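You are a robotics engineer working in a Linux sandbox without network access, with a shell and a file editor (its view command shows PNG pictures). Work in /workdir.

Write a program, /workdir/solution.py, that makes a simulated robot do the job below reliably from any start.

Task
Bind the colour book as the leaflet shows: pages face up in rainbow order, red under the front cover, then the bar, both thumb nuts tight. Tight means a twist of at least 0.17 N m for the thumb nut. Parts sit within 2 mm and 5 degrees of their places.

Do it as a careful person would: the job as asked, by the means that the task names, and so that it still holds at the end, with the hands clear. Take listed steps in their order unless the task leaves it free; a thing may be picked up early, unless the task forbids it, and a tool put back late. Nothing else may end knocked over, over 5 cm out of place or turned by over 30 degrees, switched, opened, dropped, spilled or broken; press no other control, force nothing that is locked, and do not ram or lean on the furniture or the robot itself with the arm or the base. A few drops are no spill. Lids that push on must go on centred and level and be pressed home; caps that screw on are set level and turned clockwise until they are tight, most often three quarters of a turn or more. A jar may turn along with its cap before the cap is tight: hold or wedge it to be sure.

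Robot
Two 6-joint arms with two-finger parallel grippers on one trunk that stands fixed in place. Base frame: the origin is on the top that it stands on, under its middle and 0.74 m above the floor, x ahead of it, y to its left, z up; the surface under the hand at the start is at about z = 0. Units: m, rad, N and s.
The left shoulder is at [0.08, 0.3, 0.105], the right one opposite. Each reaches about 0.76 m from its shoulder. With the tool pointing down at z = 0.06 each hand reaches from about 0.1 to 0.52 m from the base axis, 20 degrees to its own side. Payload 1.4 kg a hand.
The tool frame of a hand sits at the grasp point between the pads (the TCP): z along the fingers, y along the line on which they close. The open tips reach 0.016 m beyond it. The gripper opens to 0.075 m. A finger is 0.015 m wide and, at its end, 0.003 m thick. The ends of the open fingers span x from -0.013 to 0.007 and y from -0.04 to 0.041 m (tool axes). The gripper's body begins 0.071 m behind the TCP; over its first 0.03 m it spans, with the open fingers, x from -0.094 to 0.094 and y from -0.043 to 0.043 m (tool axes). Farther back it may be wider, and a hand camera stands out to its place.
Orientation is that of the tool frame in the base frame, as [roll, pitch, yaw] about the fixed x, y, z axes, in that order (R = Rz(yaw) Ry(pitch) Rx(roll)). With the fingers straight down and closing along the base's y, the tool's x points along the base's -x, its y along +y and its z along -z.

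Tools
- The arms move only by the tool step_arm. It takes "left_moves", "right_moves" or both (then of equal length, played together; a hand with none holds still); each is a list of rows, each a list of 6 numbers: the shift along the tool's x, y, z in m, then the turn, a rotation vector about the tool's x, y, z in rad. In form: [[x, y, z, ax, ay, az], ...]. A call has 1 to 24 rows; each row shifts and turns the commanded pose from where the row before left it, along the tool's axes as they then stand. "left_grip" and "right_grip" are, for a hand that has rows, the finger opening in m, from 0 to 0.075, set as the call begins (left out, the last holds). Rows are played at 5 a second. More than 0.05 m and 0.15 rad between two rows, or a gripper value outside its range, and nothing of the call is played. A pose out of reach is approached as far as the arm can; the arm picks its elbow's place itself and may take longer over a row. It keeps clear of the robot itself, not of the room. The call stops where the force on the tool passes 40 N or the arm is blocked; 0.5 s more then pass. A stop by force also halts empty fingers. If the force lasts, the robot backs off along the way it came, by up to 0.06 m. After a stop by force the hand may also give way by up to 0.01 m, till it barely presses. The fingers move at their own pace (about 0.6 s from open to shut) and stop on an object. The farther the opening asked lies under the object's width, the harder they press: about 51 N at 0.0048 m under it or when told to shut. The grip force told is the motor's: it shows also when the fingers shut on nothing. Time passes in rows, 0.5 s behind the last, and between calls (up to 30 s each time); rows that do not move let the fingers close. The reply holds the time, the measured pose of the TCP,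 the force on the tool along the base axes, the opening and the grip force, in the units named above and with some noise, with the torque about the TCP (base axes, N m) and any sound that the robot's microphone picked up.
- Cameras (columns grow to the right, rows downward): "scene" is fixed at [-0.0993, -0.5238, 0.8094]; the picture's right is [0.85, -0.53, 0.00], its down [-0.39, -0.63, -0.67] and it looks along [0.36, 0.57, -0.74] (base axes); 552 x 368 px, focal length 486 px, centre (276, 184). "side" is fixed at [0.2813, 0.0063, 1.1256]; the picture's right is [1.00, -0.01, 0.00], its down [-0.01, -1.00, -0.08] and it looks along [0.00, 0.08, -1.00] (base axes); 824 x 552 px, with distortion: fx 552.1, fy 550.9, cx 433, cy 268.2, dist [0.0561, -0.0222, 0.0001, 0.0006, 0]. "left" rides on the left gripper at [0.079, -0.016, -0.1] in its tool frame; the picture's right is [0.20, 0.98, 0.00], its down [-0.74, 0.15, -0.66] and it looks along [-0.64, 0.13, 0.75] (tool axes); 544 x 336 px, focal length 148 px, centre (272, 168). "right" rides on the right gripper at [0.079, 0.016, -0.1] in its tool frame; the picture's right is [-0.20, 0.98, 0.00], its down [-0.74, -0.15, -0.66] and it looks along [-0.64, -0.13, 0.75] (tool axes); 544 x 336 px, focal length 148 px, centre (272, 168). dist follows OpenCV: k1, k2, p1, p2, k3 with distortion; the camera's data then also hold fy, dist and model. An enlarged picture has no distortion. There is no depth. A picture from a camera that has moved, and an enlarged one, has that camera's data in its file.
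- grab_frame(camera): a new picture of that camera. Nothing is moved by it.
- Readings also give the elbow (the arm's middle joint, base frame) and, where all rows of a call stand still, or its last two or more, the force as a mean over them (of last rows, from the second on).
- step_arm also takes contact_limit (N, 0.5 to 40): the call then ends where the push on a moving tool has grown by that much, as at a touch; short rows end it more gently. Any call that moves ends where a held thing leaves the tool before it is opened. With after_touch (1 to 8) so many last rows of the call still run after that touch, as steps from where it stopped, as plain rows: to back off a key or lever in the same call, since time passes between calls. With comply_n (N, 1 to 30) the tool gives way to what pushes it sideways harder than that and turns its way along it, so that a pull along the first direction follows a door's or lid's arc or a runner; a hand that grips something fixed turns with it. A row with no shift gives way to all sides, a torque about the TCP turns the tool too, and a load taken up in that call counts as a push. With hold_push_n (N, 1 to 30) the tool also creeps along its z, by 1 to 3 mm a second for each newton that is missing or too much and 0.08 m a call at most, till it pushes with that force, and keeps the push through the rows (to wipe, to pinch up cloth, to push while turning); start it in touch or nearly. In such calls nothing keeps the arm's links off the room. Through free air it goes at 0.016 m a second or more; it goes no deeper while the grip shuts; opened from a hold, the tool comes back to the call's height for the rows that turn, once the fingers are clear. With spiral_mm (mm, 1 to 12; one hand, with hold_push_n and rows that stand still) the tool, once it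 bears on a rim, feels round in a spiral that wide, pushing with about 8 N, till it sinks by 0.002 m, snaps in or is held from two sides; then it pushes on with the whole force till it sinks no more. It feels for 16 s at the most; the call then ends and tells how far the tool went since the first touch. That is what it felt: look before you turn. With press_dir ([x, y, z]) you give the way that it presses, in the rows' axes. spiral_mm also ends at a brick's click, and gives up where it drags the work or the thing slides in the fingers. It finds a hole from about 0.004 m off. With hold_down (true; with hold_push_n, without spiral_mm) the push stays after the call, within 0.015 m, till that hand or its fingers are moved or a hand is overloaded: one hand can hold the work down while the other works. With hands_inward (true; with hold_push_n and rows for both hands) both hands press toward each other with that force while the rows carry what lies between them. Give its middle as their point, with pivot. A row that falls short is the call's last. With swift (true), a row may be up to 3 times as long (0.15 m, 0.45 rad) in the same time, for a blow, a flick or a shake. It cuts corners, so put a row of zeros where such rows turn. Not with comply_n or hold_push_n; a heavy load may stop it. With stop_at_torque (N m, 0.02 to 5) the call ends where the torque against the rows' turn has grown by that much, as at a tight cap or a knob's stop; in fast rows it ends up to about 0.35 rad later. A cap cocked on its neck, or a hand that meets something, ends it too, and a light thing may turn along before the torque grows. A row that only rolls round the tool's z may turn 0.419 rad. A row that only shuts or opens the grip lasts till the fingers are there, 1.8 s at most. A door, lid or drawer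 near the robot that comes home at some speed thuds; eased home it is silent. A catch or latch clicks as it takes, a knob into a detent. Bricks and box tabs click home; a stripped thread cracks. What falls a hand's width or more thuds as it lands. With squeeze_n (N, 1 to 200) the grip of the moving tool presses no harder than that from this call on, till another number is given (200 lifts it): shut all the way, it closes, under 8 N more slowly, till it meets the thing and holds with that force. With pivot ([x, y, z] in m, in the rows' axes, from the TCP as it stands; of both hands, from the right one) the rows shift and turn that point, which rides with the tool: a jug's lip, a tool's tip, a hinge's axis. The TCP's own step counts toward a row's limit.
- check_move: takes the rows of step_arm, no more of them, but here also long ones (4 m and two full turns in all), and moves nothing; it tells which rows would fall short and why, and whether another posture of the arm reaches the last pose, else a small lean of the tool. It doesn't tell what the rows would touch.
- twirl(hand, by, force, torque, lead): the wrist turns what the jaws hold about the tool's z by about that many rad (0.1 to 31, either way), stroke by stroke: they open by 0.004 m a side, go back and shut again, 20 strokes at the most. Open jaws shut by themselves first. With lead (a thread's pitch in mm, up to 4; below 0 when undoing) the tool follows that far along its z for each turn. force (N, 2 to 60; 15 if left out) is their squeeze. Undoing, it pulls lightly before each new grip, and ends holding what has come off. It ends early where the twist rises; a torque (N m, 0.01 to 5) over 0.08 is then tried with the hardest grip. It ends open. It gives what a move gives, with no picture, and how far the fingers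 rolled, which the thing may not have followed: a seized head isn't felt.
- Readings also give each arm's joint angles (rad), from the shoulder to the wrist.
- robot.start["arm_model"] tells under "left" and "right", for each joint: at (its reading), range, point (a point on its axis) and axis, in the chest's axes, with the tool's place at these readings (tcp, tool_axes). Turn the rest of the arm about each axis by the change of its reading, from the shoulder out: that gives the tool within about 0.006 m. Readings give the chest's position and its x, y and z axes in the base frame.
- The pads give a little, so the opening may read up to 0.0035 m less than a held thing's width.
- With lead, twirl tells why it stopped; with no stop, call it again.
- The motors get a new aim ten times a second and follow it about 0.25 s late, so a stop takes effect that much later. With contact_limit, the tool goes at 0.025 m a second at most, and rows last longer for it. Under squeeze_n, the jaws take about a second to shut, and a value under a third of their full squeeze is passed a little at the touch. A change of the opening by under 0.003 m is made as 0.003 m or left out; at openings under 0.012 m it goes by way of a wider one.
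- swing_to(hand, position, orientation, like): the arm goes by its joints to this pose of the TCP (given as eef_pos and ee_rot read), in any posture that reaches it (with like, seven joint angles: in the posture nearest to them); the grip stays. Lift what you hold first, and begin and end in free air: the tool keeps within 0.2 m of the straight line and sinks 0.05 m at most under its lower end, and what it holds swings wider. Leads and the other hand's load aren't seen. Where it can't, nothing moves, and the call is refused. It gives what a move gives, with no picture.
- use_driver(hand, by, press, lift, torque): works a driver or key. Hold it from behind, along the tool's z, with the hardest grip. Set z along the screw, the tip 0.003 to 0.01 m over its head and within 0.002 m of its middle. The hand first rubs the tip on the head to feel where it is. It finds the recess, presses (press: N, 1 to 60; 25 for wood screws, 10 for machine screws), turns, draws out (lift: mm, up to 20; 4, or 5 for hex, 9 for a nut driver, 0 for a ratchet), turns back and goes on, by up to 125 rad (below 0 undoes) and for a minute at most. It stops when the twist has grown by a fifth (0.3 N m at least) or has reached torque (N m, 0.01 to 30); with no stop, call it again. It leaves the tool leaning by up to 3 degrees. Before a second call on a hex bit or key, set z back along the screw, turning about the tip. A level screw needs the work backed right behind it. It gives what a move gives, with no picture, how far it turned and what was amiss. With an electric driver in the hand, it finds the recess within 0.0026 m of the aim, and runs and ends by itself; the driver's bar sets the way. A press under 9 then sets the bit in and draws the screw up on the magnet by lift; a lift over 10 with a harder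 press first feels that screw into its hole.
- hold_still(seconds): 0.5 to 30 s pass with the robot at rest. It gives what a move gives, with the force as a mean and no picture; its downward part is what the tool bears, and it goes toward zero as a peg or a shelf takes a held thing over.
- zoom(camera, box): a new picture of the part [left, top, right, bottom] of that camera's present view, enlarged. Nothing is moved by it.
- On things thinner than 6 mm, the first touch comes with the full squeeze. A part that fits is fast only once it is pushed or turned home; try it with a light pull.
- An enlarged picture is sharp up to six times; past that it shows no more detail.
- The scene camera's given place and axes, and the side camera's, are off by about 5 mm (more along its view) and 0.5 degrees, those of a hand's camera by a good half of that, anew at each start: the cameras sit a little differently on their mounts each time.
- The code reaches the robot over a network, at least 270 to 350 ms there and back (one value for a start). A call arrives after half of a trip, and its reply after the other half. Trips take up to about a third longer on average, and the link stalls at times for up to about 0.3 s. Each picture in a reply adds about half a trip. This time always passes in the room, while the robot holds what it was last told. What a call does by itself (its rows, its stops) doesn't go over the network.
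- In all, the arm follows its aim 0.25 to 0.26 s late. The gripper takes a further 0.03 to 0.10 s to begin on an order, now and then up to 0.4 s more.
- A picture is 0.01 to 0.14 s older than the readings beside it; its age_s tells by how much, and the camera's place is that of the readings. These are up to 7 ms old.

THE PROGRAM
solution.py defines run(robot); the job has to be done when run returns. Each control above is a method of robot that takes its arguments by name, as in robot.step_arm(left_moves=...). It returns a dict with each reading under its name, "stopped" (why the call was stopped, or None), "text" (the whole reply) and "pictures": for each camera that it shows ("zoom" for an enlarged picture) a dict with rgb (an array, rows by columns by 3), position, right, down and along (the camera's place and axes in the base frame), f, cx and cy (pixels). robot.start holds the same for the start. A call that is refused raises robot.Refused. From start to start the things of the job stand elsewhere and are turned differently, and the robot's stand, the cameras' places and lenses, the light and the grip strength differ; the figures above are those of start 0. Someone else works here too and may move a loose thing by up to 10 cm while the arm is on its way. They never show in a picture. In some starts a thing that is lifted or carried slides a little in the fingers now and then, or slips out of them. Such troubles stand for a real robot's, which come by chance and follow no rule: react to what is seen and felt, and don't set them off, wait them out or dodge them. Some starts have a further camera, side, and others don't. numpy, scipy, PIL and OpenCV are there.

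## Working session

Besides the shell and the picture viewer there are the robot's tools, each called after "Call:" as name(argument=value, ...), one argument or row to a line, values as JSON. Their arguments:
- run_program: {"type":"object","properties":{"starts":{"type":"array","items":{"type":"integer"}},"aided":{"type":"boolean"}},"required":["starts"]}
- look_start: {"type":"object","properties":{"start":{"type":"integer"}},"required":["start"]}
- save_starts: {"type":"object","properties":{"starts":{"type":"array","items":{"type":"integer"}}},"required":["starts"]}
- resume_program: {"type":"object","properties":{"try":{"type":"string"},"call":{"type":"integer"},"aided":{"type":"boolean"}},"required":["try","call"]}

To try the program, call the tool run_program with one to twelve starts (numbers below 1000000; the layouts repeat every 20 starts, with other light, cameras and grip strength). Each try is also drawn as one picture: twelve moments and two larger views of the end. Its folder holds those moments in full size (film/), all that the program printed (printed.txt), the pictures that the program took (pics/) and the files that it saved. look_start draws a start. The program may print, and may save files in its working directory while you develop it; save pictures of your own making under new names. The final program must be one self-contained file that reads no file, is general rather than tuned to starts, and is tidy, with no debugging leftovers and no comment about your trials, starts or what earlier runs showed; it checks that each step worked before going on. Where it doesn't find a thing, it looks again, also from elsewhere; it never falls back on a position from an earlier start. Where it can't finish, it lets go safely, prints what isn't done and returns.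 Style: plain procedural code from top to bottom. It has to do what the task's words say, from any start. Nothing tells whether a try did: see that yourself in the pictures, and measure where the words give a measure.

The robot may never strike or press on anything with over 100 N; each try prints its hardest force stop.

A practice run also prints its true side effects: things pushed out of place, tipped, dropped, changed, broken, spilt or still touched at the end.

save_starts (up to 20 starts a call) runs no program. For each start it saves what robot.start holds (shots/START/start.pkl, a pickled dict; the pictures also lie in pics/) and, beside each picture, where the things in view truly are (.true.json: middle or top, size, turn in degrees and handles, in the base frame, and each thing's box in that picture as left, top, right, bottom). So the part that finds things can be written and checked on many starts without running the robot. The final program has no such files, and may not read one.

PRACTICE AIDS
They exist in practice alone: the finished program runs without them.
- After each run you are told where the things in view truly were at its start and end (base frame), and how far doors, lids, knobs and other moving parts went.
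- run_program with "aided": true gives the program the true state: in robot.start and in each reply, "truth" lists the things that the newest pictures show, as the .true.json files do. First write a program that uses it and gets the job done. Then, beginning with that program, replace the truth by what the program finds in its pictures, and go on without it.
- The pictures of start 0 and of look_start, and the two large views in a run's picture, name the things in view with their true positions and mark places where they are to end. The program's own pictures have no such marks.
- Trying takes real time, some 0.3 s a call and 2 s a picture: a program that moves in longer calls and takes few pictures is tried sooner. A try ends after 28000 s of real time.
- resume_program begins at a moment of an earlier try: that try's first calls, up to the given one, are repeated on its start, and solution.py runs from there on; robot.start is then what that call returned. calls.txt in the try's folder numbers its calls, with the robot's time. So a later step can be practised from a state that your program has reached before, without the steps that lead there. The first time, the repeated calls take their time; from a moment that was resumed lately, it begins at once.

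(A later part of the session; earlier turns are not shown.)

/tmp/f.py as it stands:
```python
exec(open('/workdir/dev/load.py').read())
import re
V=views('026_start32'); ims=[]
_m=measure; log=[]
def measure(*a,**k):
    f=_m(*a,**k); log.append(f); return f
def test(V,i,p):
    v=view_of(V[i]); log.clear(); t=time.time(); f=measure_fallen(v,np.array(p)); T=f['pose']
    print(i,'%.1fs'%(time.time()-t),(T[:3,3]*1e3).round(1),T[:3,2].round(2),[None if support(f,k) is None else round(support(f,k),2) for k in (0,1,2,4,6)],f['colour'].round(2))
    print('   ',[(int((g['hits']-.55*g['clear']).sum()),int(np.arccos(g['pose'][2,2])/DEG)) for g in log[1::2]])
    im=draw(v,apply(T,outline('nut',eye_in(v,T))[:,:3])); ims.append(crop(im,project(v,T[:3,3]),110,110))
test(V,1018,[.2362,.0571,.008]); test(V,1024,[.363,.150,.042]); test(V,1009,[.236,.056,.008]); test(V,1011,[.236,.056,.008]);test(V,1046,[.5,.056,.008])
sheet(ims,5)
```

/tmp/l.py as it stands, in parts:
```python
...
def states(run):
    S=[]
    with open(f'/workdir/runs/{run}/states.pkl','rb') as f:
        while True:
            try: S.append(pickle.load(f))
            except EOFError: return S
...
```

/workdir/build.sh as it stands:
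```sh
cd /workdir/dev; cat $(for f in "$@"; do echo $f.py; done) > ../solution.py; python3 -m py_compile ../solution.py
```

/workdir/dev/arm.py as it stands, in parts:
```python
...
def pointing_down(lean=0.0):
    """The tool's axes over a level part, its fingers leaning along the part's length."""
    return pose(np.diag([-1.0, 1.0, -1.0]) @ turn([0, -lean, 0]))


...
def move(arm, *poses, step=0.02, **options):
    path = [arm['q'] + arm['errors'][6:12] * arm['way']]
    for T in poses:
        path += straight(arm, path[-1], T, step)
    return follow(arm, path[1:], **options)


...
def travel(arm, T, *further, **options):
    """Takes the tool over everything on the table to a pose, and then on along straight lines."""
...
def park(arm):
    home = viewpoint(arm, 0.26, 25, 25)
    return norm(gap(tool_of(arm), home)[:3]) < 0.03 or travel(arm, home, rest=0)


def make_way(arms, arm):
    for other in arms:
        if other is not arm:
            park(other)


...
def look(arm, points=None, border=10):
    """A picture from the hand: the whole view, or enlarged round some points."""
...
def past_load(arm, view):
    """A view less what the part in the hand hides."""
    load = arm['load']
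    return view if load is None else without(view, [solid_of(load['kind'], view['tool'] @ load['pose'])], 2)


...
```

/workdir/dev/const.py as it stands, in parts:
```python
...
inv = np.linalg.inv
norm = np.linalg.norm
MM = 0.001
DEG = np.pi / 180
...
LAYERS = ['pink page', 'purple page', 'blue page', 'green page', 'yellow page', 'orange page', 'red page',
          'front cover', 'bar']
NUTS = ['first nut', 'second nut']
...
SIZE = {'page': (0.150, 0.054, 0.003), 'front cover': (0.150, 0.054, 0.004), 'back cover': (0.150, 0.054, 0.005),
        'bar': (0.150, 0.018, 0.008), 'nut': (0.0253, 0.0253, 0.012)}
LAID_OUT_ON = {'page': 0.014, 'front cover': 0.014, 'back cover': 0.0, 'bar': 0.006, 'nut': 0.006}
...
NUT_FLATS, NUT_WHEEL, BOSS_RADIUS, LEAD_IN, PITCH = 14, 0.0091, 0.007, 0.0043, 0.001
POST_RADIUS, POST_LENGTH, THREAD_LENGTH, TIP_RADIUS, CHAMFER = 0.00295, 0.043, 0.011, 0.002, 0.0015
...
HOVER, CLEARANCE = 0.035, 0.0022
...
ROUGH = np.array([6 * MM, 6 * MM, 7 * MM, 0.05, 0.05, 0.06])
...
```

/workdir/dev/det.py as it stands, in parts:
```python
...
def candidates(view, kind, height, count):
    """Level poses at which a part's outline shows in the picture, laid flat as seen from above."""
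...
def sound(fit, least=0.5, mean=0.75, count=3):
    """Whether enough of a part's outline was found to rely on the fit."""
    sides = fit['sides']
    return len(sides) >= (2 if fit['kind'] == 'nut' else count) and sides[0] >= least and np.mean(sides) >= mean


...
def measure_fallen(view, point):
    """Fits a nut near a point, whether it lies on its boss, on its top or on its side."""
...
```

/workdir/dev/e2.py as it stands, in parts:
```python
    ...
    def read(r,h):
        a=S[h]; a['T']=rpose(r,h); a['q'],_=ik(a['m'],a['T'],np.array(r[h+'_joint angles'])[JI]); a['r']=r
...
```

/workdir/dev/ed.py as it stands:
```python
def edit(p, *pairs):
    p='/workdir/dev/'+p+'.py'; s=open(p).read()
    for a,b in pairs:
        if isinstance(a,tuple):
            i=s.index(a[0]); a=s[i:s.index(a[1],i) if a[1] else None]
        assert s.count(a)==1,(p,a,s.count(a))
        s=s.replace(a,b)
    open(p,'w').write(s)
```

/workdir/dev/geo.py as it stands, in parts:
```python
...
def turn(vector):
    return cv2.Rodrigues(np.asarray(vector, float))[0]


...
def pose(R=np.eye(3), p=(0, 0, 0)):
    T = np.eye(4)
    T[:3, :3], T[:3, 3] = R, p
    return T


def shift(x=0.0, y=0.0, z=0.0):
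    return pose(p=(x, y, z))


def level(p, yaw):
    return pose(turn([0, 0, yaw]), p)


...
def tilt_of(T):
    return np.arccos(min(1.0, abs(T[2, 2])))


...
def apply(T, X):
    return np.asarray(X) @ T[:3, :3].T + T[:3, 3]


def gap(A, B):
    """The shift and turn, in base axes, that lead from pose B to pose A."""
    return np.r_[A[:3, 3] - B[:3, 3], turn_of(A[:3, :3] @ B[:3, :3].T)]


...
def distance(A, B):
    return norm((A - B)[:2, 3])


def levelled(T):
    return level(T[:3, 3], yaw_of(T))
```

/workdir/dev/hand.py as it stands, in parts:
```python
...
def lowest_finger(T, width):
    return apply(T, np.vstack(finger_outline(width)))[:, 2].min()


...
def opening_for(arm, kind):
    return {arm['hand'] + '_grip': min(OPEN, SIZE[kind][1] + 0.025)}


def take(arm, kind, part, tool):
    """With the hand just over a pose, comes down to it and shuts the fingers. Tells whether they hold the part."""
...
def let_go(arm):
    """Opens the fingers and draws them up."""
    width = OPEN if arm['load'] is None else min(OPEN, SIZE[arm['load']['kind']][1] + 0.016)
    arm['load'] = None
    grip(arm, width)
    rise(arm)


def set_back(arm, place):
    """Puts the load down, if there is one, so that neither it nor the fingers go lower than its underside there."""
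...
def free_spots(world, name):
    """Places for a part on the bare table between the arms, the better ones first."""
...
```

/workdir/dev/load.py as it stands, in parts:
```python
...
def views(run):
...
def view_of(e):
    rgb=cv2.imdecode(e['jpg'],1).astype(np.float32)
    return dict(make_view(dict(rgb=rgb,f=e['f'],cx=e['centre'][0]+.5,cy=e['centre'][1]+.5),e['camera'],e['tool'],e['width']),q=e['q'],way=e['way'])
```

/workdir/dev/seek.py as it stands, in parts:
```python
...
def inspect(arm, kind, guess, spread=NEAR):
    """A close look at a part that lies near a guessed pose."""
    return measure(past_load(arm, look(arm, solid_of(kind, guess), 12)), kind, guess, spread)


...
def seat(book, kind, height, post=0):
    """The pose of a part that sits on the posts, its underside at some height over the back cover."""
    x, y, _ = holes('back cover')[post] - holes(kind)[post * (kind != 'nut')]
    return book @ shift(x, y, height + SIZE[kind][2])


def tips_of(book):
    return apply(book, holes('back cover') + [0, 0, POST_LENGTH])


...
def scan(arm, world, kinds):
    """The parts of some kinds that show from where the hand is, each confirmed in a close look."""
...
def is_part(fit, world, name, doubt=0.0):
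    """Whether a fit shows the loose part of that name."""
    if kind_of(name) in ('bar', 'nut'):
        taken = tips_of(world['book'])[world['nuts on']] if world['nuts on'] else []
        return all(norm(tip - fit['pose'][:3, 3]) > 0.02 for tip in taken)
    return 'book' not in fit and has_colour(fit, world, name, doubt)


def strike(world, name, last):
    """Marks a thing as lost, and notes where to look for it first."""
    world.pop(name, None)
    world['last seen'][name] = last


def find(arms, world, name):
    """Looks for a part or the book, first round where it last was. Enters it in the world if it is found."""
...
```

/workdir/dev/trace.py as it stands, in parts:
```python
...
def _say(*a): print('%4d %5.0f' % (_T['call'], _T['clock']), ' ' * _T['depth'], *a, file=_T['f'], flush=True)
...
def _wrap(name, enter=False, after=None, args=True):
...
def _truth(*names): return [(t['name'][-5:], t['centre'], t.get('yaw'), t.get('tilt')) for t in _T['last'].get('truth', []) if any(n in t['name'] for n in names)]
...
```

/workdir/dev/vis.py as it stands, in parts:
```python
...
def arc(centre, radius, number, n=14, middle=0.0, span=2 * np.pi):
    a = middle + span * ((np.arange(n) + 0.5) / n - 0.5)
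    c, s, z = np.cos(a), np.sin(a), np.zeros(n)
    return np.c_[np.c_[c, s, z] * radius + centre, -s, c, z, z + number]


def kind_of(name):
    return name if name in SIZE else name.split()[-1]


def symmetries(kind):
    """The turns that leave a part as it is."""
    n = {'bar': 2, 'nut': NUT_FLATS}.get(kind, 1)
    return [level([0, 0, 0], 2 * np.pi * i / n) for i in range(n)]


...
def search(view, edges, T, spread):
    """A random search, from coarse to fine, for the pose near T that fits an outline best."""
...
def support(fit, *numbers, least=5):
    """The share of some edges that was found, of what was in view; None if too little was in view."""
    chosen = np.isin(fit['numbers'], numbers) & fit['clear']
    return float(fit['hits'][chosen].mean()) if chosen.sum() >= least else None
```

View /tmp/a.png

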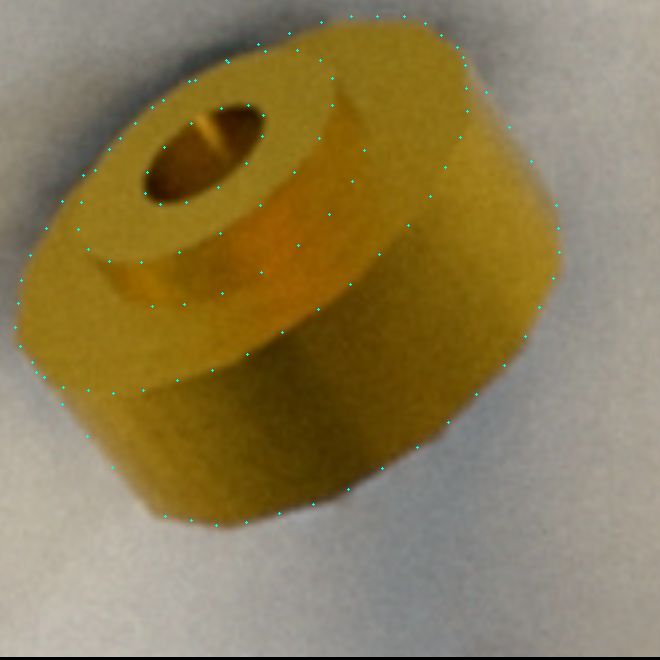

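View /workdir/start0/pics/000_scene.png

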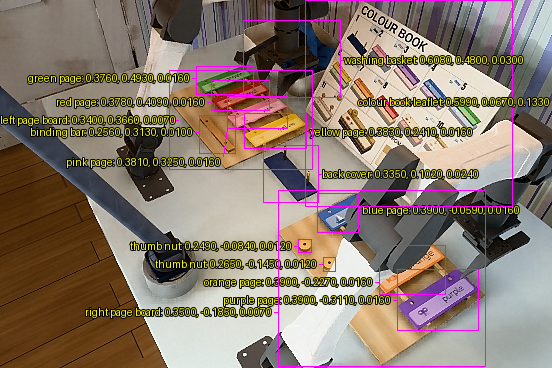

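```bash
cd /workdir; grep -n "tilt_of" dev/{geo,vis,det,arm,seek,hand,nut,trace}.py; python3 - <<'E'
import sys; sys.path.insert(0,'dev')
from ed import edit
edit('geo',("np.arccos(min(1.0, abs(T[2, 2])))","np.arccos(np.clip(T[2, 2], -1, 1))"),
 ("def yaw_of(T):","def tilted(angle):\n    return pose(turn([0, angle, 0]))\n\n\ndef yaw_of(T):"))
edit('trace',("tilt_of(T) / DEG)","(tilt_of(T) / DEG + 45) % 180 - 45 if T[2, 2] > -.7 else 180 - tilt_of(T) / DEG + 100)"))
edit('trace',("(tilt_of(T) / DEG + 45) % 180 - 45 if T[2, 2] > -.7 else 180 - tilt_of(T) / DEG + 100)","tilt_of(T) / DEG)"),
 ("'lies_on_stack', 'back_off'","'lies_on_stack', 'back_off', 'tip_nut'"),
 ("_wrap('measure'); ","_measure = measure\ndef _fallen(*a, f=measure_fallen):\n    g = globals(); m, g['measure'] = g['measure'], _measure\n    try: return f(*a)\n    finally: g['measure'] = m\nmeasure_fallen = _fallen\n_wrap('measure_fallen'); _wrap('measure'); "))
edit('const',("OPEN, TRAVEL_HEIGHT, EASY_REACH = 0.075, 0.08, 0.378","""BODY = np.array([[x, y, z] for x in np.linspace(-0.094, 0.094, 7) for y in (-0.043, 0, 0.043) for z in (-0.071, -0.13)])
OPEN, TRAVEL_HEIGHT, EASY_REACH, FULL_REACH, MOST_LEAN = 0.075, 0.08, 0.378, 0.5, 40 * DEG"""))
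edit('vis',(("        edges += [arc([0, 0, -height], BOSS_RADIUS, 6, 20),","    return np.vstack(edges)\n\n\ndef outline"),
"        edges += [arc([0, 0, -z], BOSS_RADIUS, 6, 9, np.arctan2(eye[1], eye[0]), 2.4) for z in (NUT_WHEEL, height)]\n"))
edit('det',("pose(turn([0, tilt, 0]))","tilted(tilt)"))
edit('arm',("def room_at(arm, *poses):",'''def reach_to(arm, point):
    """How far out a point lies from the nearer shoulder."""
    return norm(point[:2] - arm['points'][0, :2] * [[1, 1], [1, -1]], axis=1).min()


def room_at(arm, *poses):'''))
edit('seek',
 ("def stack_height(world):",'''def inspect_fallen(arm, point):
    """A close look at a nut that lies near a point, any way up."""
    return measure_fallen(past_load(arm, look(arm, arc(point, 0.03, 0)[:, :3])), point)


def wheel_of(nut):
    return apply(nut, [0, 0, -NUT_WHEEL / 2])


def stack_height(world):'''),
 ("def genuine(fit):",'''def scan_for_nuts(arm):
    """The nuts within reach that show from where the hand is, whichever way up they lie."""
    for guess in candidates(past_load(arm, look(arm)), 'nut', 0.012, 8):
        if reach_to(arm, guess[:3, 3]) < FULL_REACH:
            fit = inspect_fallen(arm, guess[:3, 3])
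            if genuine(fit):
                yield fit


def genuine(fit):'''),
 ("        for fit in scan(arm, world, [kind]):\n            if name == 'book' or is_part(fit, world, name):",
  "        for fit in scan_for_nuts(arm) if kind == 'nut' else scan(arm, world, [kind]):\n            if reach_to(arm, fit['pose'][:3, 3]) < FULL_REACH and (name == 'book' or is_part(fit, world, name)):"))
edit('hand',
 ("        fit = inspect(arm, kind, part, ROUGH)\n","        fit = inspect_fallen(arm, wheel_of(part)) if kind == 'nut' else inspect(arm, kind, part, ROUGH)\n"),
 ("        if norm(gap(world[name], part) * [1, 1, 1, 0.1, 0.1, 0.1]) < 0.012:","        if tilt_of(world[name]) > tilt_of(part) + 6 * DEG:\n            return False\n        if norm(gap(world[name], part) * [1, 1, 1, 0.1, 0.1, 0.1 * (kind != 'nut')]) < 0.012:"),
 (("    shoulders = arm['points'][0, :2]","    if excess"),"    excess = max(reach_to(arm, tip) for tip in tips_of(book)) - EASY_REACH\n"),
 (("def clearance(","def free_spots"),'''def clearance(points, T, low, high):
    """How far some points stay outside a rectangle."""
    xy = apply(inv(levelled(T)), points)[:, :2]
    return np.maximum(np.subtract(low, xy), xy - high).max(1).min(initial=1.0)


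def obstacles(world, name):
    """The top faces of all that stands on the table, one part aside: each a pose and a rectangle round it."""
    faces = []
    for T in world['boards']:
        faces.append((level([*T[:2, 3], LAID_OUT_ON['bar']], yaw_of(T)), (-0.165, -0.042), (0.085, 0.042)))
        faces.append((level([*T[:2, 3], LAID_OUT_ON['page']], yaw_of(T)), (-0.075, -0.042), (0.075, 0.042)))
    for other in LAYERS + NUTS + ['book']:
        if other in world and other != name:
            half = np.array(SIZE['back cover' if other == 'book' else kind_of(other)][:2]) / 2
            faces.append((shift(z=0.05 * (other == 'book')) @ world[other], -half, half))
    return faces


'''),
 (("    taken = [(T, (-0.165","    spots = []"),"    taken = obstacles(world, name)\n"),
 ("def fetch(arms, world, name, arm, goal):",'''def leaning_hand(arm, world, name, frames, grasp, leans):
    """The first of some leans, at the first of some level frames, for which the hand has room; or None."""
    taken = obstacles(world, name) + [(shift(z=1.0), (-0.05, -0.05), (0.05, 0.05))]
    for lean in leans:
        for frame in frames:
            tool = shift(z=0.0025 * abs(lean) / MOST_LEAN) @ frame @ tilted(lean) @ grasp
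            body = apply(tool, BODY)
            free = min(clearance(body[body[:, 2] < T[2, 3] + 0.003], T, low, high) for T, low, high in taken)
            if free > 0.01 and min(reach_to(arm, point) for point in body) > 0.08 and room_at(arm, tool) > 0.08:
                return lean, tool
    return None


def plan_tipping(arms, world, name):
    """An arm, and its tool's poses for taking up a fallen nut and for putting it down more upright; or None."""
    nut, plans = world[name], []
    tilt, bearing = tilt_of(nut), np.arctan2(nut[1, 2], nut[0, 2])
    headings, leans = np.arange(0, 360, 30) * DEG, np.array([1, 0.5, 0]) * min(tilt, MOST_LEAN)
    here = [level(wheel_of(nut), yaw) for yaw in (headings if tilt > 170 * DEG else [bearing])]
    spots = [level([*spot[:2, 3], 0.012], yaw) for spot in free_spots(world, name)[:40:5] for yaw in headings]
    for arm in arms:
        for way_round in symmetries('bar'):
            grasp = way_round @ shift(z=0.012 - 0.003 * np.sin(tilt)) @ pointing_down()
            put = leaning_hand(arm, world, name, spots, grasp, -leans)
            taking = put and leaning_hand(arm, world, name, here, grasp, leans[leans <= max(0, tilt + put[0] - 0.7)])
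            if taking:
                plans.append((max(tilt + put[0] - taking[0], 1.0), taking[0], arm, taking[1], put[1]))
    return min(plans, key=lambda plan: plan[:2])[2:] if plans else None


def tip_nut(arms, world, name):
    """Tips a fallen nut from its top onto its side, or from its side onto its boss. Tells whether it is in reach."""
    nut, plan = world[name], plan_tipping(arms, world, name)
    if plan is None:
        return False
    arm, start, end = plan
    strike(world, name, nut)
    make_way(arms, arm)
    if travel(arm, shift(z=HOVER) @ start, **opening_for(arm, 'nut')):
        fit = inspect(arm, 'nut', nut, ROUGH)
        if (support(fit, 0, 1) or 0) > 0.6:
            start = shift(*(fit['pose'] - nut)[:3, 3]) @ start
            move(arm, start, step=0.012, learn=False)
            if take(arm, 'nut', fit['pose'], start) and travel(arm, end, learn=False):
                strike(world, name, end)
    let_go(arm)
    return True


def fetch(arms, world, name, arm, goal):'''),
 ("""    for _ in range(8):
        if name not in world and not find(arms, world, name):
            return False
""","""    for _ in range(16):
        if name not in world and not find(arms, world, name):
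            return False
        if kind == 'nut' and tilt_of(world[name]) > 10 * DEG:
            if not tip_nut(arms, world, name):
                return False
            continue
"""))
E
cat > /tmp/f3.py <<'E'
exec(open('/workdir/dev/load.py').read())
for _f in ('seek','hand','nut'): exec(open(f'/workdir/dev/{_f}.py').read())
import re
S=[]
with open('/workdir/runs/026_start32/states.pkl','rb') as f:
    while True:
        try: S.append(pickle.load(f))
        except EOFError: break
s=S[-1]; arms,world=s['arms'],s['world']
rng=np.random.default_rng(0)
for p in [(.24,.07,0),(.2,.06,0),(.26,-.17,.006),(.317,-.111,.006),(.4,.1,0),(.3,.17,0),(.1,0.05,0),(.15,-.2,0)]:
  for tilt in (20,90,90,90,180):
    yaw=rng.uniform(-3,3); world['second nut']=level(np.add(p,[0,0,.012 if tilt==90 else .0046 if tilt==180 else .009]),yaw)@tilted(tilt*DEG)@shift(z=NUT_WHEEL/2)
    t=time.time(); r=plan_tipping(arms,world,'second nut')
    if r is None: print(p,tilt,round(yaw/DEG),None); continue
    n=r[2]@inv(r[1])@world['second nut']
    print(p,tilt,round(yaw/DEG),r[0]['hand'],'lean',round(180-tilt_of(r[1])/DEG),round(180-tilt_of(r[2])/DEG),'-> tilt',round(tilt_of(n)/DEG),(wheel_of(n)*1e3).round(),'finger %.1f %.1f'%((lowest_finger(r[1],.05)-p[2])*1e3,lowest_finger(r[2],.05)*1e3),'%.1fs'%(time.time()-t))
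E
python3 /tmp/f3.py
```

```text
dev/geo.py:31:def tilt_of(T):
dev/seek.py:177:    return levelled(T) if tilt_of(T) < 3.5 * DEG else T
dev/trace.py:8:def _p(T): return '(%.1f %.1f %.1f y%.1f t%.1f)' % (*T[:3, 3] * 1e3, yaw_of(T) / DEG, tilt_of(T) / DEG)
(0.24, 0.07, 0) 20 47 left lean 0 20 -> tilt 0 [210.  60.  13.] finger 4.3 6.8 0.1s
(0.24, 0.07, 0) 90 -79 left lean 0 40 -> tilt 50 [210.  60.  14.] finger 5.3 5.5 0.2s
(0.24, 0.07, 0) 90 -158 left lean 0 40 -> tilt 50 [210.  60.  14.] finger 5.3 5.5 0.2s
(0.24, 0.07, 0) 90 -166 left lean 0 40 -> tilt 50 [210.  60.  15.] finger 5.3 5.5 0.2s
(0.24, 0.07, 0) 180 108 left lean 40 40 -> tilt 100 [210.  58.  14.] finger 1.9 7.8 0.3s
(0.2, 0.06, 0) 20 142 left lean 0 20 -> tilt 0 [210.  60.  13.] finger 4.3 8.8 0.1s
(0.2, 0.06, 0) 90 37 left lean 0 40 -> tilt 50 [210.  60.  15.] finger 5.3 5.5 0.2s
(0.2, 0.06, 0) 90 79 left lean 0 40 -> tilt 50 [180. 105.  14.] finger 5.3 7.0 0.2s
(0.2, 0.06, 0) 90 15 left lean 0 40 -> tilt 50 [210.  60.  14.] finger 5.3 5.5 0.2s
(0.2, 0.06, 0) 180 150 left lean 40 40 -> tilt 100 [182. 105.  14.] finger 0.4 9.3 0.3s
(0.26, -0.17, 0.006) 20 109 right lean 0 20 -> tilt 0 [210.  60.  13.] finger 4.3 6.8 0.1s
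(0.26, -0.17, 0.006) 90 -171 right lean 0 40 -> tilt 50 [180. 105.  14.] finger 5.3 7.0 0.2s
(0.26, -0.17, 0.006) 90 123 right lean 0 40 -> tilt 50 [210.  60.  14.] finger 5.3 5.5 0.2s
(0.26, -0.17, 0.006) 90 -160 right lean 0 40 -> tilt 50 [180. 105.  14.] finger 5.3 7.0 0.2s
(0.26, -0.17, 0.006) 180 79 left lean 40 40 -> tilt 100 [210.  58.  14.] finger 1.9 7.8 0.3s
(0.317, -0.111, 0.006) 20 -112 right lean 0 20 -> tilt 0 [210.  60.  13.] finger 4.3 8.8 0.1s
(0.317, -0.111, 0.006) 90 125 right lean 0 40 -> tilt 50 [210.  60.  14.] finger 5.3 5.5 0.2s
(0.317, -0.111, 0.006) 90 14 right lean 0 40 -> tilt 50 [210.  60.  14.] finger 5.3 5.5 0.2s
(0.317, -0.111, 0.006) 90 -69 right lean 0 40 -> tilt 50 [210.  60.  15.] finger 5.3 5.5 0.2s
(0.317, -0.111, 0.006) 180 -27 left lean 40 40 -> tilt 100 [210.  58.  14.] finger 1.9 7.8 0.3s
(0.4, 0.1, 0) 20 -162 left lean 0 20 -> tilt 0 [210.  60.  13.] finger 4.3 8.8 0.1s
(0.4, 0.1, 0) 90 -129 left lean 0 40 -> tilt 50 [210.  60.  14.] finger 5.3 5.5 0.2s
(0.4, 0.1, 0) 90 59 left lean 0 40 -> tilt 50 [210.  60.  15.] finger 5.3 5.5 0.2s
(0.4, 0.1, 0) 90 51 left lean 0 40 -> tilt 50 [210.  60.  14.] finger 5.3 5.5 0.2s
(0.4, 0.1, 0) 180 40 left lean 20 40 -> tilt 120 [210.  59.  14.] finger 2.3 7.8 0.5s
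(0.3, 0.17, 0) 20 -40 left lean 0 20 -> tilt 0 [210.  60.  13.] finger 4.3 6.8 0.1s
(0.3, 0.17, 0) 90 171 left lean 0 40 -> tilt 50 [180. 105.  15.] finger 5.3 7.0 0.2s
(0.3, 0.17, 0) 90 165 left lean 0 40 -> tilt 50 [180. 105.  15.] finger 5.3 7.0 0.2s
(0.3, 0.17, 0) 90 64 left lean 0 40 -> tilt 50 [210.  60.  14.] finger 5.3 5.5 0.2s
(0.3, 0.17, 0) 180 52 left lean 40 40 -> tilt 100 [210.  58.  14.] finger 1.9 7.8 0.3s
(0.1, 0.05, 0) 20 65 None
(0.1, 0.05, 0) 90 -38 None
(0.1, 0.05, 0) 90 -125 None
(0.1, 0.05, 0) 90 76 None
(0.1, 0.05, 0) 180 9 left lean 40 40 -> tilt 100 [210.  58.  14.] finger 1.9 7.8 0.2s
(0.15, -0.2, 0) 20 -65 right lean 0 20 -> tilt 0 [210.  60.  13.] finger 4.3 6.8 0.1s
(0.15, -0.2, 0) 90 -5 None
(0.15, -0.2, 0) 90 134 right lean 0 40 -> tilt 50 [210.  60.  14.] finger 5.3 5.5 0.2s
(0.15, -0.2, 0) 90 149 right lean 0 40 -> tilt 50 [210.  60.  14.] finger 5.3 5.5 0.2s
(0.15, -0.2, 0) 180 -49 left lean 40 40 -> tilt 100 [210.  58.  14.] finger 1.9 7.8 0.3s
```

```bash
cd /workdir; python3 - <<'E'
import sys; sys.path.insert(0,'dev')
from ed import edit
edit('hand',("(shift(z=1.0), (-0.05, -0.05), (0.05, 0.05))","(shift(z=1.0), (-0.03, -0.03), (0.03, 0.03))"),("for point in body) > 0.08","for point in body) > 0.07"))
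E
cat > /tmp/f4.py <<'E'
exec(open('/workdir/dev/load.py').read())
for _f in ('seek','hand','nut'): exec(open(f'/workdir/dev/{_f}.py').read())
import re
for d in sorted(glob.glob('runs/026_*')):
    if not glob.glob(d+'/views*'): continue
    V=views(d[5:]); p=0
    for l in open(d+'/trace.txt'):
        if '> pick' in l: p='nut' in l
        m=re.search(r'measure v(\d+) nut \(([-\d.]+) ([-\d.]+) ([-\d.]+)',l)
        if p and m:
            p=0; v=view_of(V[int(m[1])]); f=measure_fallen(v,np.array([float(x) for x in m.group(2,3,4)])*MM-[0,0,.0045])
            print(d[9:],m[1],round(tilt_of(f['pose'])/DEG,1),genuine(f),[None if support(f,k) is None else round(support(f,k),2) for k in (0,1,2,4,6)],end=' | ')
    print()
E
python3 /tmp/f4.py
cat > dev/e10.py <<'E'


def bind(arms, world):
    name = NUTS[0]
    flip = shift(z=-NUT_WHEEL) @ tilted(np.pi)
    def tell(text):
        _say(text, name in world and _p(world[name]), _truth('nut'))
    for i in range(2):
        world[name] = world[name] @ flip
        if not tip_nut(arms, world, name): return print('no plan', i)
        other = world[NUTS[1]]
        real = globals()['is_part']
        globals()['is_part'] = lambda fit, *a, **k: distance(fit['pose'], other) > 0.02
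        if not find(arms, world, name): return print('not found', i)
        tell('TOPPLED'); print('toppled', round(tilt_of(world[name]) / DEG))
    ok = fetch(arms, world, name, arms[0], seat(world['book'], 'nut', POST_LENGTH, 0))
    print('fetched', ok, _T['call'])
    if ok: set_back(arms[0], world[name])
    for arm in arms: park(arm)
E
sh build.sh const geo vis det arm seek hand nut e10 trace
```

```text
start20 626 0.8 False [0.97, 0.97, 0.85, 0.46, None] | start20 639 0.4 True [0.99, 0.97, 0.74, 0.68, None] | start20 834 0.5 True [0.99, 0.96, 0.86, 0.92, None] | 
start21 567 0.1 True [0.99, 0.98, 0.84, 0.8, None] | start21 740 0.0 True [0.96, 0.93, 0.86, 0.89, None] | start21 743 0.3 True [0.98, 0.93, 0.73, 0.85, None] | 
start27 594 0.5 True [0.95, 0.96, 0.71, 0.69, None] | start27 608 0.4 False [0.99, 0.97, 0.87, 0.57, None] | start27 789 0.6 False [0.98, 0.97, 0.85, 0.63, None] | 
start28 565 0.3 True [0.97, 0.97, 0.94, 0.66, None] | start28 575 0.3 True [0.99, 0.97, 0.86, 0.7, None] | start28 771 0.4 True [0.98, 0.97, 0.85, 0.7, None] | 
start29 628 0.5 True [0.98, 0.98, 0.85, 0.79, None] | start29 639 0.8 False [0.99, 0.98, 0.87, 0.64, None] | start29 835 0.8 True [0.99, 0.98, 0.74, 0.94, None] | 

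start32 792 1.0 False [0.98, 0.95, 0.48, 0.52, None] | start32 798 1.3 True [0.98, 0.96, 0.6, 0.67, None] | start32 992 0.5 False [0.97, 0.97, 0.86, 0.61, None] | start32 1005 0.5 True [0.97, 0.95, None, 0.82, None] | start32 1011 0.9 True [0.99, 0.97, 0.74, 0.69, None] | start32 1018 90.6 True [0.72, 0.98, 0.61, 0.97, 0.58] | 
start33 499 0.4 True [0.98, 0.98, 0.84, 0.78, None] | start33 673 0.2 True [0.98, 0.97, 0.73, 0.74, None] | start33 685 0.2 False [0.99, 0.98, 0.74, 0.5, None] | 
```

```bash
cd /workdir; python3 - <<'E'
import sys; sys.path.insert(0,'dev')
from ed import edit
edit('seek',("sound(fit) and (support(fit, 4) or 0) > 0.65 and 15","sound(fit) and np.mean(fit['sides']) + (support(fit, 4) or 0) > 1.4 and 15"))
E
sh build.sh const geo vis det arm seek hand nut e10 trace
```

```text
(no output)
```

Call:
run_program(
  starts=[2,6,7,9,10,12],
)

```text
start 2: the program ran to its end; ended at 338 s after 184 calls; force stops 0; side effects: none; picture: runs/028_start2/film.png
truly, at the start (base frame, m): back cover middle [0.338, -0.015, 0.024], turned -84.0 degrees; pink page middle [0.361, 0.226, 0.016], turned -2.0 degrees; purple page middle [0.39, -0.411, 0.016], turned 0.0 degrees; blue page middle [0.39, -0.159, 0.016], turned 0.0 degrees; green page middle [0.366, 0.394, 0.016], turned -2.0 degrees; yellow page middle [0.359, 0.142, 0.016], turned -2.0 degrees; orange page middle [0.39, -0.327, 0.016], turned 0.0 degrees; red page middle [0.364, 0.31, 0.016], turned -2.0 degrees; front cover middle [0.39, -0.243, 0.016], turned 0.0 degrees; binding bar middle [0.236, 0.222, 0.01], turned -92.0 degrees; thumb nut middle [0.265, -0.175, 0.012], turned 180.0 degrees; thumb nut middle [0.265, -0.245, 0.012], turned 180.0 degrees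; right page board middle [0.35, -0.285, 0.007], turned -90.0 degrees; left page board middle [0.322, 0.269, 0.007], turned -92.0 degrees; blue t-shirt middle [0.611, 0.389, 0.036], its own corners (two of the hem, then the upper outer ends) [[0.532, 0.385, 0.005], [0.604, 0.393, 0.005], [0.66, 0.291, 0.005], [0.556, 0.466, 0.005]], the middle of its top edge [0.695, 0.367, 0.009], 21% lying open; washing basket middle [0.608, 0.38, 0.03], turned -90.0 degrees
truly, at the end (base frame, m): back cover middle [0.338, -0.015, 0.024], turned -84.0 degrees; pink page middle [0.361, 0.226, 0.016], turned -2.0 degrees; purple page middle [0.39, -0.411, 0.016], turned 0.0 degrees; blue page middle [0.39, -0.159, 0.016], turned 0.0 degrees; green page middle [0.366, 0.394, 0.016], turned -2.0 degrees; yellow page middle [0.359, 0.142, 0.016], turned -2.0 degrees; orange page middle [0.39, -0.327, 0.016], turned 0.0 degrees; red page middle [0.364, 0.31, 0.016], turned -2.0 degrees; front cover middle [0.39, -0.243, 0.016], turned 0.0 degrees; binding bar middle [0.236, 0.222, 0.01], turned -92.0 degrees; thumb nut middle [0.188, 0.035, 0.006], turned 168.0 degrees; thumb nut middle [0.265, -0.245, 0.012], turned -180.0 degrees; right page board middle [0.35, -0.285, 0.007], turned -90.0 degrees; left page board middle [0.322, 0.269, 0.007], turned -92.0 degrees; blue t-shirt middle [0.611, 0.389, 0.036], its own corners (two of the hem, then the upper outer ends) [[0.532, 0.385, 0.005], [0.604, 0.393, 0.005], [0.66, 0.291, 0.005], [0.556, 0.466, 0.005]], the middle of its top edge [0.695, 0.367, 0.009], 21% lying open; washing basket middle [0.608, 0.38, 0.03], turned -90.0 degrees
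toppled 90
toppled 179
fetched True 178

start 6: the program ran to its end; ended at 283 s after 161 calls; force stops 0; side effects: none; picture: runs/028_start6/film.png
truly, at the start (base frame, m): back cover middle [0.35, -0.01, 0.024], turned -90.0 degrees; pink page middle [0.361, 0.223, 0.016], turned -5.0 degrees; purple page middle [0.39, -0.411, 0.016], turned 0.0 degrees; blue page middle [0.39, -0.159, 0.016], turned 0.0 degrees; green page middle [0.374, 0.391, 0.016], turned -5.0 degrees; yellow page middle [0.354, 0.139, 0.016], turned -5.0 degrees; orange page middle [0.39, -0.327, 0.016], turned 0.0 degrees; red page middle [0.368, 0.307, 0.016], turned -5.0 degrees; front cover middle [0.39, -0.243, 0.016], turned 0.0 degrees; binding bar middle [0.236, 0.225, 0.01], turned -95.0 degrees; thumb nut middle [0.265, -0.175, 0.012], turned 180.0 degrees; thumb nut middle [0.285, -0.244, 0.012], turned 15.0 degrees; right page board middle [0.35, -0.285, 0.007], turned -90.0 degrees; left page board middle [0.325, 0.268, 0.007], turned -95.0 degrees; blue t-shirt middle [0.611, 0.389, 0.036], its own corners (two of the hem, then the upper outer ends) [[0.532, 0.385, 0.005], [0.604, 0.393, 0.005], [0.66, 0.291, 0.005], [0.556, 0.466, 0.005]], the middle of its top edge [0.695, 0.367, 0.009], 21% lying open; washing basket middle [0.608, 0.38, 0.03], turned -90.0 degrees
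truly, at the end (base frame, m): back cover middle [0.35, -0.01, 0.024], turned -90.0 degrees; pink page middle [0.361, 0.223, 0.016], turned -5.0 degrees; purple page middle [0.39, -0.411, 0.016], turned 0.0 degrees; blue page middle [0.39, -0.159, 0.016], turned 0.0 degrees; green page middle [0.374, 0.391, 0.016], turned -5.0 degrees; yellow page middle [0.354, 0.139, 0.016], turned -5.0 degrees; orange page middle [0.39, -0.327, 0.016], turned 0.0 degrees; red page middle [0.368, 0.307, 0.016], turned -5.0 degrees; front cover middle [0.39, -0.243, 0.016], turned 0.0 degrees; binding bar middle [0.236, 0.225, 0.01], turned -95.0 degrees; thumb nut middle [0.265, -0.175, 0.012], turned 180.0 degrees; thumb nut middle [0.193, 0.031, 0.006], turned 67.0 degrees; right page board middle [0.35, -0.285, 0.007], turned -90.0 degrees; left page board middle [0.325, 0.268, 0.007], turned -95.0 degrees; blue t-shirt middle [0.611, 0.389, 0.036], its own corners (two of the hem, then the upper outer ends) [[0.532, 0.385, 0.005], [0.604, 0.393, 0.005], [0.66, 0.291, 0.005], [0.556, 0.466, 0.005]], the middle of its top edge [0.695, 0.367, 0.009], 21% lying open; washing basket middle [0.608, 0.38, 0.03], turned -90.0 degrees
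toppled 90
toppled 179
fetched True 155

start 7: the program ran to its end; ended at 307 s after 168 calls; force stops 0; side effects: none; picture: runs/028_start7/film.png
truly, at the start (base frame, m): back cover middle [0.335, 0.079, 0.024], turned -85.0 degrees; pink page middle [0.39, 0.323, 0.016], turned 0.0 degrees; purple page middle [0.394, -0.316, 0.016], turned 0.0 degrees; blue page middle [0.393, -0.064, 0.016], turned 0.0 degrees; green page middle [0.39, 0.491, 0.016], turned 0.0 degrees; yellow page middle [0.39, 0.239, 0.016], turned 0.0 degrees; orange page middle [0.393, -0.232, 0.016], turned 0.0 degrees; red page middle [0.39, 0.407, 0.016], turned 0.0 degrees; front cover middle [0.393, -0.148, 0.016], turned 0.0 degrees; binding bar middle [0.265, 0.315, 0.01], turned -90.0 degrees; thumb nut middle [0.268, -0.08, 0.012], turned -180.0 degrees; thumb nut middle [0.279, -0.153, 0.012], turned -70.0 degrees; left page board middle [0.35, 0.365, 0.007], turned -90.0 degrees; right page board middle [0.353, -0.19, 0.007], turned -90.0 degrees; washing basket middle [0.608, 0.48, 0.03], turned -90.0 degrees; blue t-shirt middle [0.611, 0.489, 0.036], its own corners (two of the hem, then the upper outer ends) [[0.532, 0.485, 0.005], [0.604, 0.493, 0.005], [0.66, 0.391, 0.005], [0.556, 0.566, 0.005]], the middle of its top edge [0.695, 0.467, 0.009], 21% lying open
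truly, at the end (base frame, m): back cover middle [0.335, 0.079, 0.024], turned -85.0 degrees; pink page middle [0.39, 0.323, 0.016], turned 0.0 degrees; purple page middle [0.394, -0.316, 0.016], turned 0.0 degrees; blue page middle [0.393, -0.064, 0.016], turned 0.0 degrees; green page middle [0.39, 0.491, 0.016], turned 0.0 degrees; yellow page middle [0.39, 0.239, 0.016], turned 0.0 degrees; orange page middle [0.393, -0.232, 0.016], turned 0.0 degrees; red page middle [0.39, 0.407, 0.016], turned 0.0 degrees; front cover middle [0.393, -0.148, 0.016], turned 0.0 degrees; binding bar middle [0.265, 0.315, 0.01], turned -90.0 degrees; thumb nut middle [0.268, -0.08, 0.012], turned -180.0 degrees; thumb nut middle [0.199, 0.056, 0.006], turned 12.0 degrees; left page board middle [0.35, 0.365, 0.007], turned -90.0 degrees; right page board middle [0.353, -0.19, 0.007], turned -90.0 degrees; blue t-shirt middle [0.611, 0.489, 0.036], its own corners (two of the hem, then the upper outer ends) [[0.532, 0.485, 0.005], [0.604, 0.493, 0.005], [0.66, 0.391, 0.005], [0.556, 0.566, 0.005]], the middle of its top edge [0.695, 0.467, 0.009], 21% lying open; washing basket middle [0.608, 0.48, 0.03], turned -90.0 degrees
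toppled 91
toppled 179
fetched True 161

start 9: the program ran to its end; ended at 296 s after 169 calls; force stops 0; side effects: none; picture: runs/028_start9/film.png
truly, at the start (base frame, m): back cover middle [0.344, 0.106, 0.024], turned -90.0 degrees; pink page middle [0.39, 0.323, 0.016], turned 0.0 degrees; purple page middle [0.39, -0.311, 0.016], turned 0.0 degrees; blue page middle [0.39, -0.059, 0.016], turned 0.0 degrees; green page middle [0.39, 0.491, 0.016], turned 0.0 degrees; yellow page middle [0.39, 0.239, 0.016], turned 0.0 degrees; orange page middle [0.39, -0.227, 0.016], turned 0.0 degrees; red page middle [0.39, 0.407, 0.016], turned 0.0 degrees; front cover middle [0.39, -0.143, 0.016], turned 0.0 degrees; binding bar middle [0.265, 0.315, 0.01], turned -90.0 degrees; thumb nut middle [0.261, -0.088, 0.012], turned -43.0 degrees; thumb nut middle [0.265, -0.145, 0.012], turned 180.0 degrees; left page board middle [0.35, 0.365, 0.007], turned -90.0 degrees; right page board middle [0.35, -0.185, 0.007], turned -90.0 degrees; washing basket middle [0.608, 0.48, 0.03], turned -90.0 degrees; blue t-shirt middle [0.611, 0.489, 0.036], its own corners (two of the hem, then the upper outer ends) [[0.532, 0.485, 0.005], [0.604, 0.493, 0.005], [0.66, 0.391, 0.005], [0.556, 0.566, 0.005]], the middle of its top edge [0.695, 0.467, 0.009], 21% lying open
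truly, at the end (base frame, m): back cover middle [0.344, 0.106, 0.024], turned -90.0 degrees; pink page middle [0.39, 0.323, 0.016], turned 0.0 degrees; purple page middle [0.39, -0.311, 0.016], turned 0.0 degrees; blue page middle [0.39, -0.059, 0.016], turned 0.0 degrees; green page middle [0.39, 0.491, 0.016], turned 0.0 degrees; yellow page middle [0.39, 0.239, 0.016], turned 0.0 degrees; orange page middle [0.39, -0.227, 0.016], turned 0.0 degrees; red page middle [0.39, 0.407, 0.016], turned 0.0 degrees; front cover middle [0.39, -0.143, 0.016], turned 0.0 degrees; binding bar middle [0.265, 0.315, 0.01], turned -90.0 degrees; thumb nut middle [0.261, -0.088, 0.012], turned -43.0 degrees; thumb nut middle [0.202, 0.068, 0.006], turned -112.0 degrees; left page board middle [0.35, 0.365, 0.007], turned -90.0 degrees; right page board middle [0.35, -0.185, 0.007], turned -90.0 degrees; blue t-shirt middle [0.611, 0.489, 0.036], its own corners (two of the hem, then the upper outer ends) [[0.532, 0.485, 0.005], [0.604, 0.493, 0.005], [0.66, 0.391, 0.005], [0.556, 0.566, 0.005]], the middle of its top edge [0.695, 0.467, 0.009], 21% lying open; washing basket middle [0.608, 0.48, 0.03], turned -90.0 degrees
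toppled 90
toppled 179
fetched True 162

start 10: the program ran to its end; ended at 294 s after 171 calls; force stops 0; side effects: none; picture: runs/028_start10/film.png
truly, at the start (base frame, m): back cover middle [0.335, 0.079, 0.024], turned -89.0 degrees; pink page middle [0.372, 0.323, 0.016], turned 7.0 degrees; purple page middle [0.39, -0.311, 0.016], turned 0.0 degrees; blue page middle [0.39, -0.059, 0.016], turned 0.0 degrees; green page middle [0.351, 0.49, 0.016], turned 7.0 degrees; yellow page middle [0.382, 0.24, 0.016], turned 7.0 degrees; orange page middle [0.39, -0.227, 0.016], turned 0.0 degrees; red page middle [0.361, 0.407, 0.016], turned 7.0 degrees; front cover middle [0.39, -0.143, 0.016], turned 0.0 degrees; binding bar middle [0.248, 0.3, 0.01], turned -83.0 degrees; thumb nut middle [0.265, -0.075, 0.012], turned 180.0 degrees; thumb nut middle [0.265, -0.145, 0.012], turned 180.0 degrees; left page board middle [0.327, 0.36, 0.007], turned -83.0 degrees; right page board middle [0.35, -0.185, 0.007], turned -90.0 degrees; washing basket middle [0.608, 0.48, 0.03], turned -90.0 degrees; blue t-shirt middle [0.611, 0.489, 0.036], its own corners (two of the hem, then the upper outer ends) [[0.532, 0.485, 0.005], [0.604, 0.493, 0.005], [0.66, 0.391, 0.005], [0.556, 0.566, 0.005]], the middle of its top edge [0.695, 0.467, 0.009], 21% lying open
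truly, at the end (base frame, m): back cover middle [0.335, 0.079, 0.024], turned -89.0 degrees; pink page middle [0.372, 0.323, 0.016], turned 7.0 degrees; purple page middle [0.39, -0.311, 0.016], turned 0.0 degrees; blue page middle [0.39, -0.059, 0.016], turned 0.0 degrees; green page middle [0.351, 0.49, 0.016], turned 7.0 degrees; yellow page middle [0.382, 0.24, 0.016], turned 7.0 degrees; orange page middle [0.39, -0.227, 0.016], turned 0.0 degrees; red page middle [0.361, 0.407, 0.016], turned 7.0 degrees; front cover middle [0.39, -0.143, 0.016], turned 0.0 degrees; binding bar middle [0.248, 0.3, 0.01], turned -83.0 degrees; thumb nut middle [0.265, -0.075, 0.012], turned -180.0 degrees; thumb nut middle [0.205, 0.065, 0.006], turned -111.0 degrees; left page board middle [0.327, 0.36, 0.007], turned -83.0 degrees; right page board middle [0.35, -0.185, 0.007], turned -90.0 degrees; blue t-shirt middle [0.611, 0.489, 0.036], its own corners (two of the hem, then the upper outer ends) [[0.532, 0.485, 0.005], [0.604, 0.493, 0.005], [0.66, 0.391, 0.005], [0.556, 0.566, 0.005]], the middle of its top edge [0.695, 0.467, 0.009], 21% lying open; washing basket middle [0.608, 0.48, 0.03], turned -90.0 degrees
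toppled 90
toppled 179
fetched True 164

start 12: the program ran to its end; ended at 432 s after 231 calls; force stops 0; side effects: none; picture: runs/028_start12/film.png
truly, at the start (base frame, m): back cover middle [0.341, 0.099, 0.024], turned -87.0 degrees; pink page middle [0.387, 0.326, 0.016], turned 1.0 degrees; purple page middle [0.39, -0.311, 0.016], turned 0.0 degrees; blue page middle [0.39, -0.059, 0.016], turned 0.0 degrees; green page middle [0.385, 0.494, 0.016], turned 1.0 degrees; yellow page middle [0.387, 0.242, 0.016], turned 1.0 degrees; orange page middle [0.39, -0.227, 0.016], turned 0.0 degrees; red page middle [0.386, 0.41, 0.016], turned 1.0 degrees; front cover middle [0.39, -0.143, 0.016], turned 0.0 degrees; binding bar middle [0.262, 0.317, 0.01], turned -89.0 degrees; thumb nut middle [0.279, -0.071, 0.012], turned -9.0 degrees; thumb nut middle [0.265, -0.145, 0.012], turned 180.0 degrees; left page board middle [0.346, 0.368, 0.007], turned -89.0 degrees; right page board middle [0.35, -0.185, 0.007], turned -90.0 degrees; colour book leaflet middle [0.611, 0.101, 0.133], turned -91.0 degrees; washing basket middle [0.608, 0.48, 0.03], turned -90.0 degrees
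truly, at the end (base frame, m): back cover middle [0.341, 0.099, 0.024], turned -87.0 degrees; pink page middle [0.387, 0.326, 0.016], turned 1.0 degrees; purple page middle [0.39, -0.311, 0.016], turned 0.0 degrees; blue page middle [0.39, -0.059, 0.016], turned 0.0 degrees; green page middle [0.385, 0.494, 0.016], turned 1.0 degrees; yellow page middle [0.387, 0.242, 0.016], turned 1.0 degrees; orange page middle [0.39, -0.227, 0.016], turned 0.0 degrees; red page middle [0.386, 0.41, 0.016], turned 1.0 degrees; front cover middle [0.39, -0.143, 0.016], turned 0.0 degrees; binding bar middle [0.262, 0.317, 0.01], turned -89.0 degrees; thumb nut middle [0.212, 0.067, 0.006], turned -76.0 degrees; thumb nut middle [0.179, 0.065, 0.006], turned 78.0 degrees; left page board middle [0.346, 0.368, 0.007], turned -89.0 degrees; right page board middle [0.35, -0.185, 0.007], turned -90.0 degrees; blue t-shirt middle [0.611, 0.489, 0.036], its own corners (two of the hem, then the upper outer ends) [[0.532, 0.485, 0.005], [0.604, 0.493, 0.005], [0.66, 0.391, 0.005], [0.556, 0.566, 0.005]], the middle of its top edge [0.695, 0.467, 0.009], 21% lying open; washing basket middle [0.608, 0.48, 0.03], turned -90.0 degrees
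toppled 0
toppled 0
fetched True 225
```

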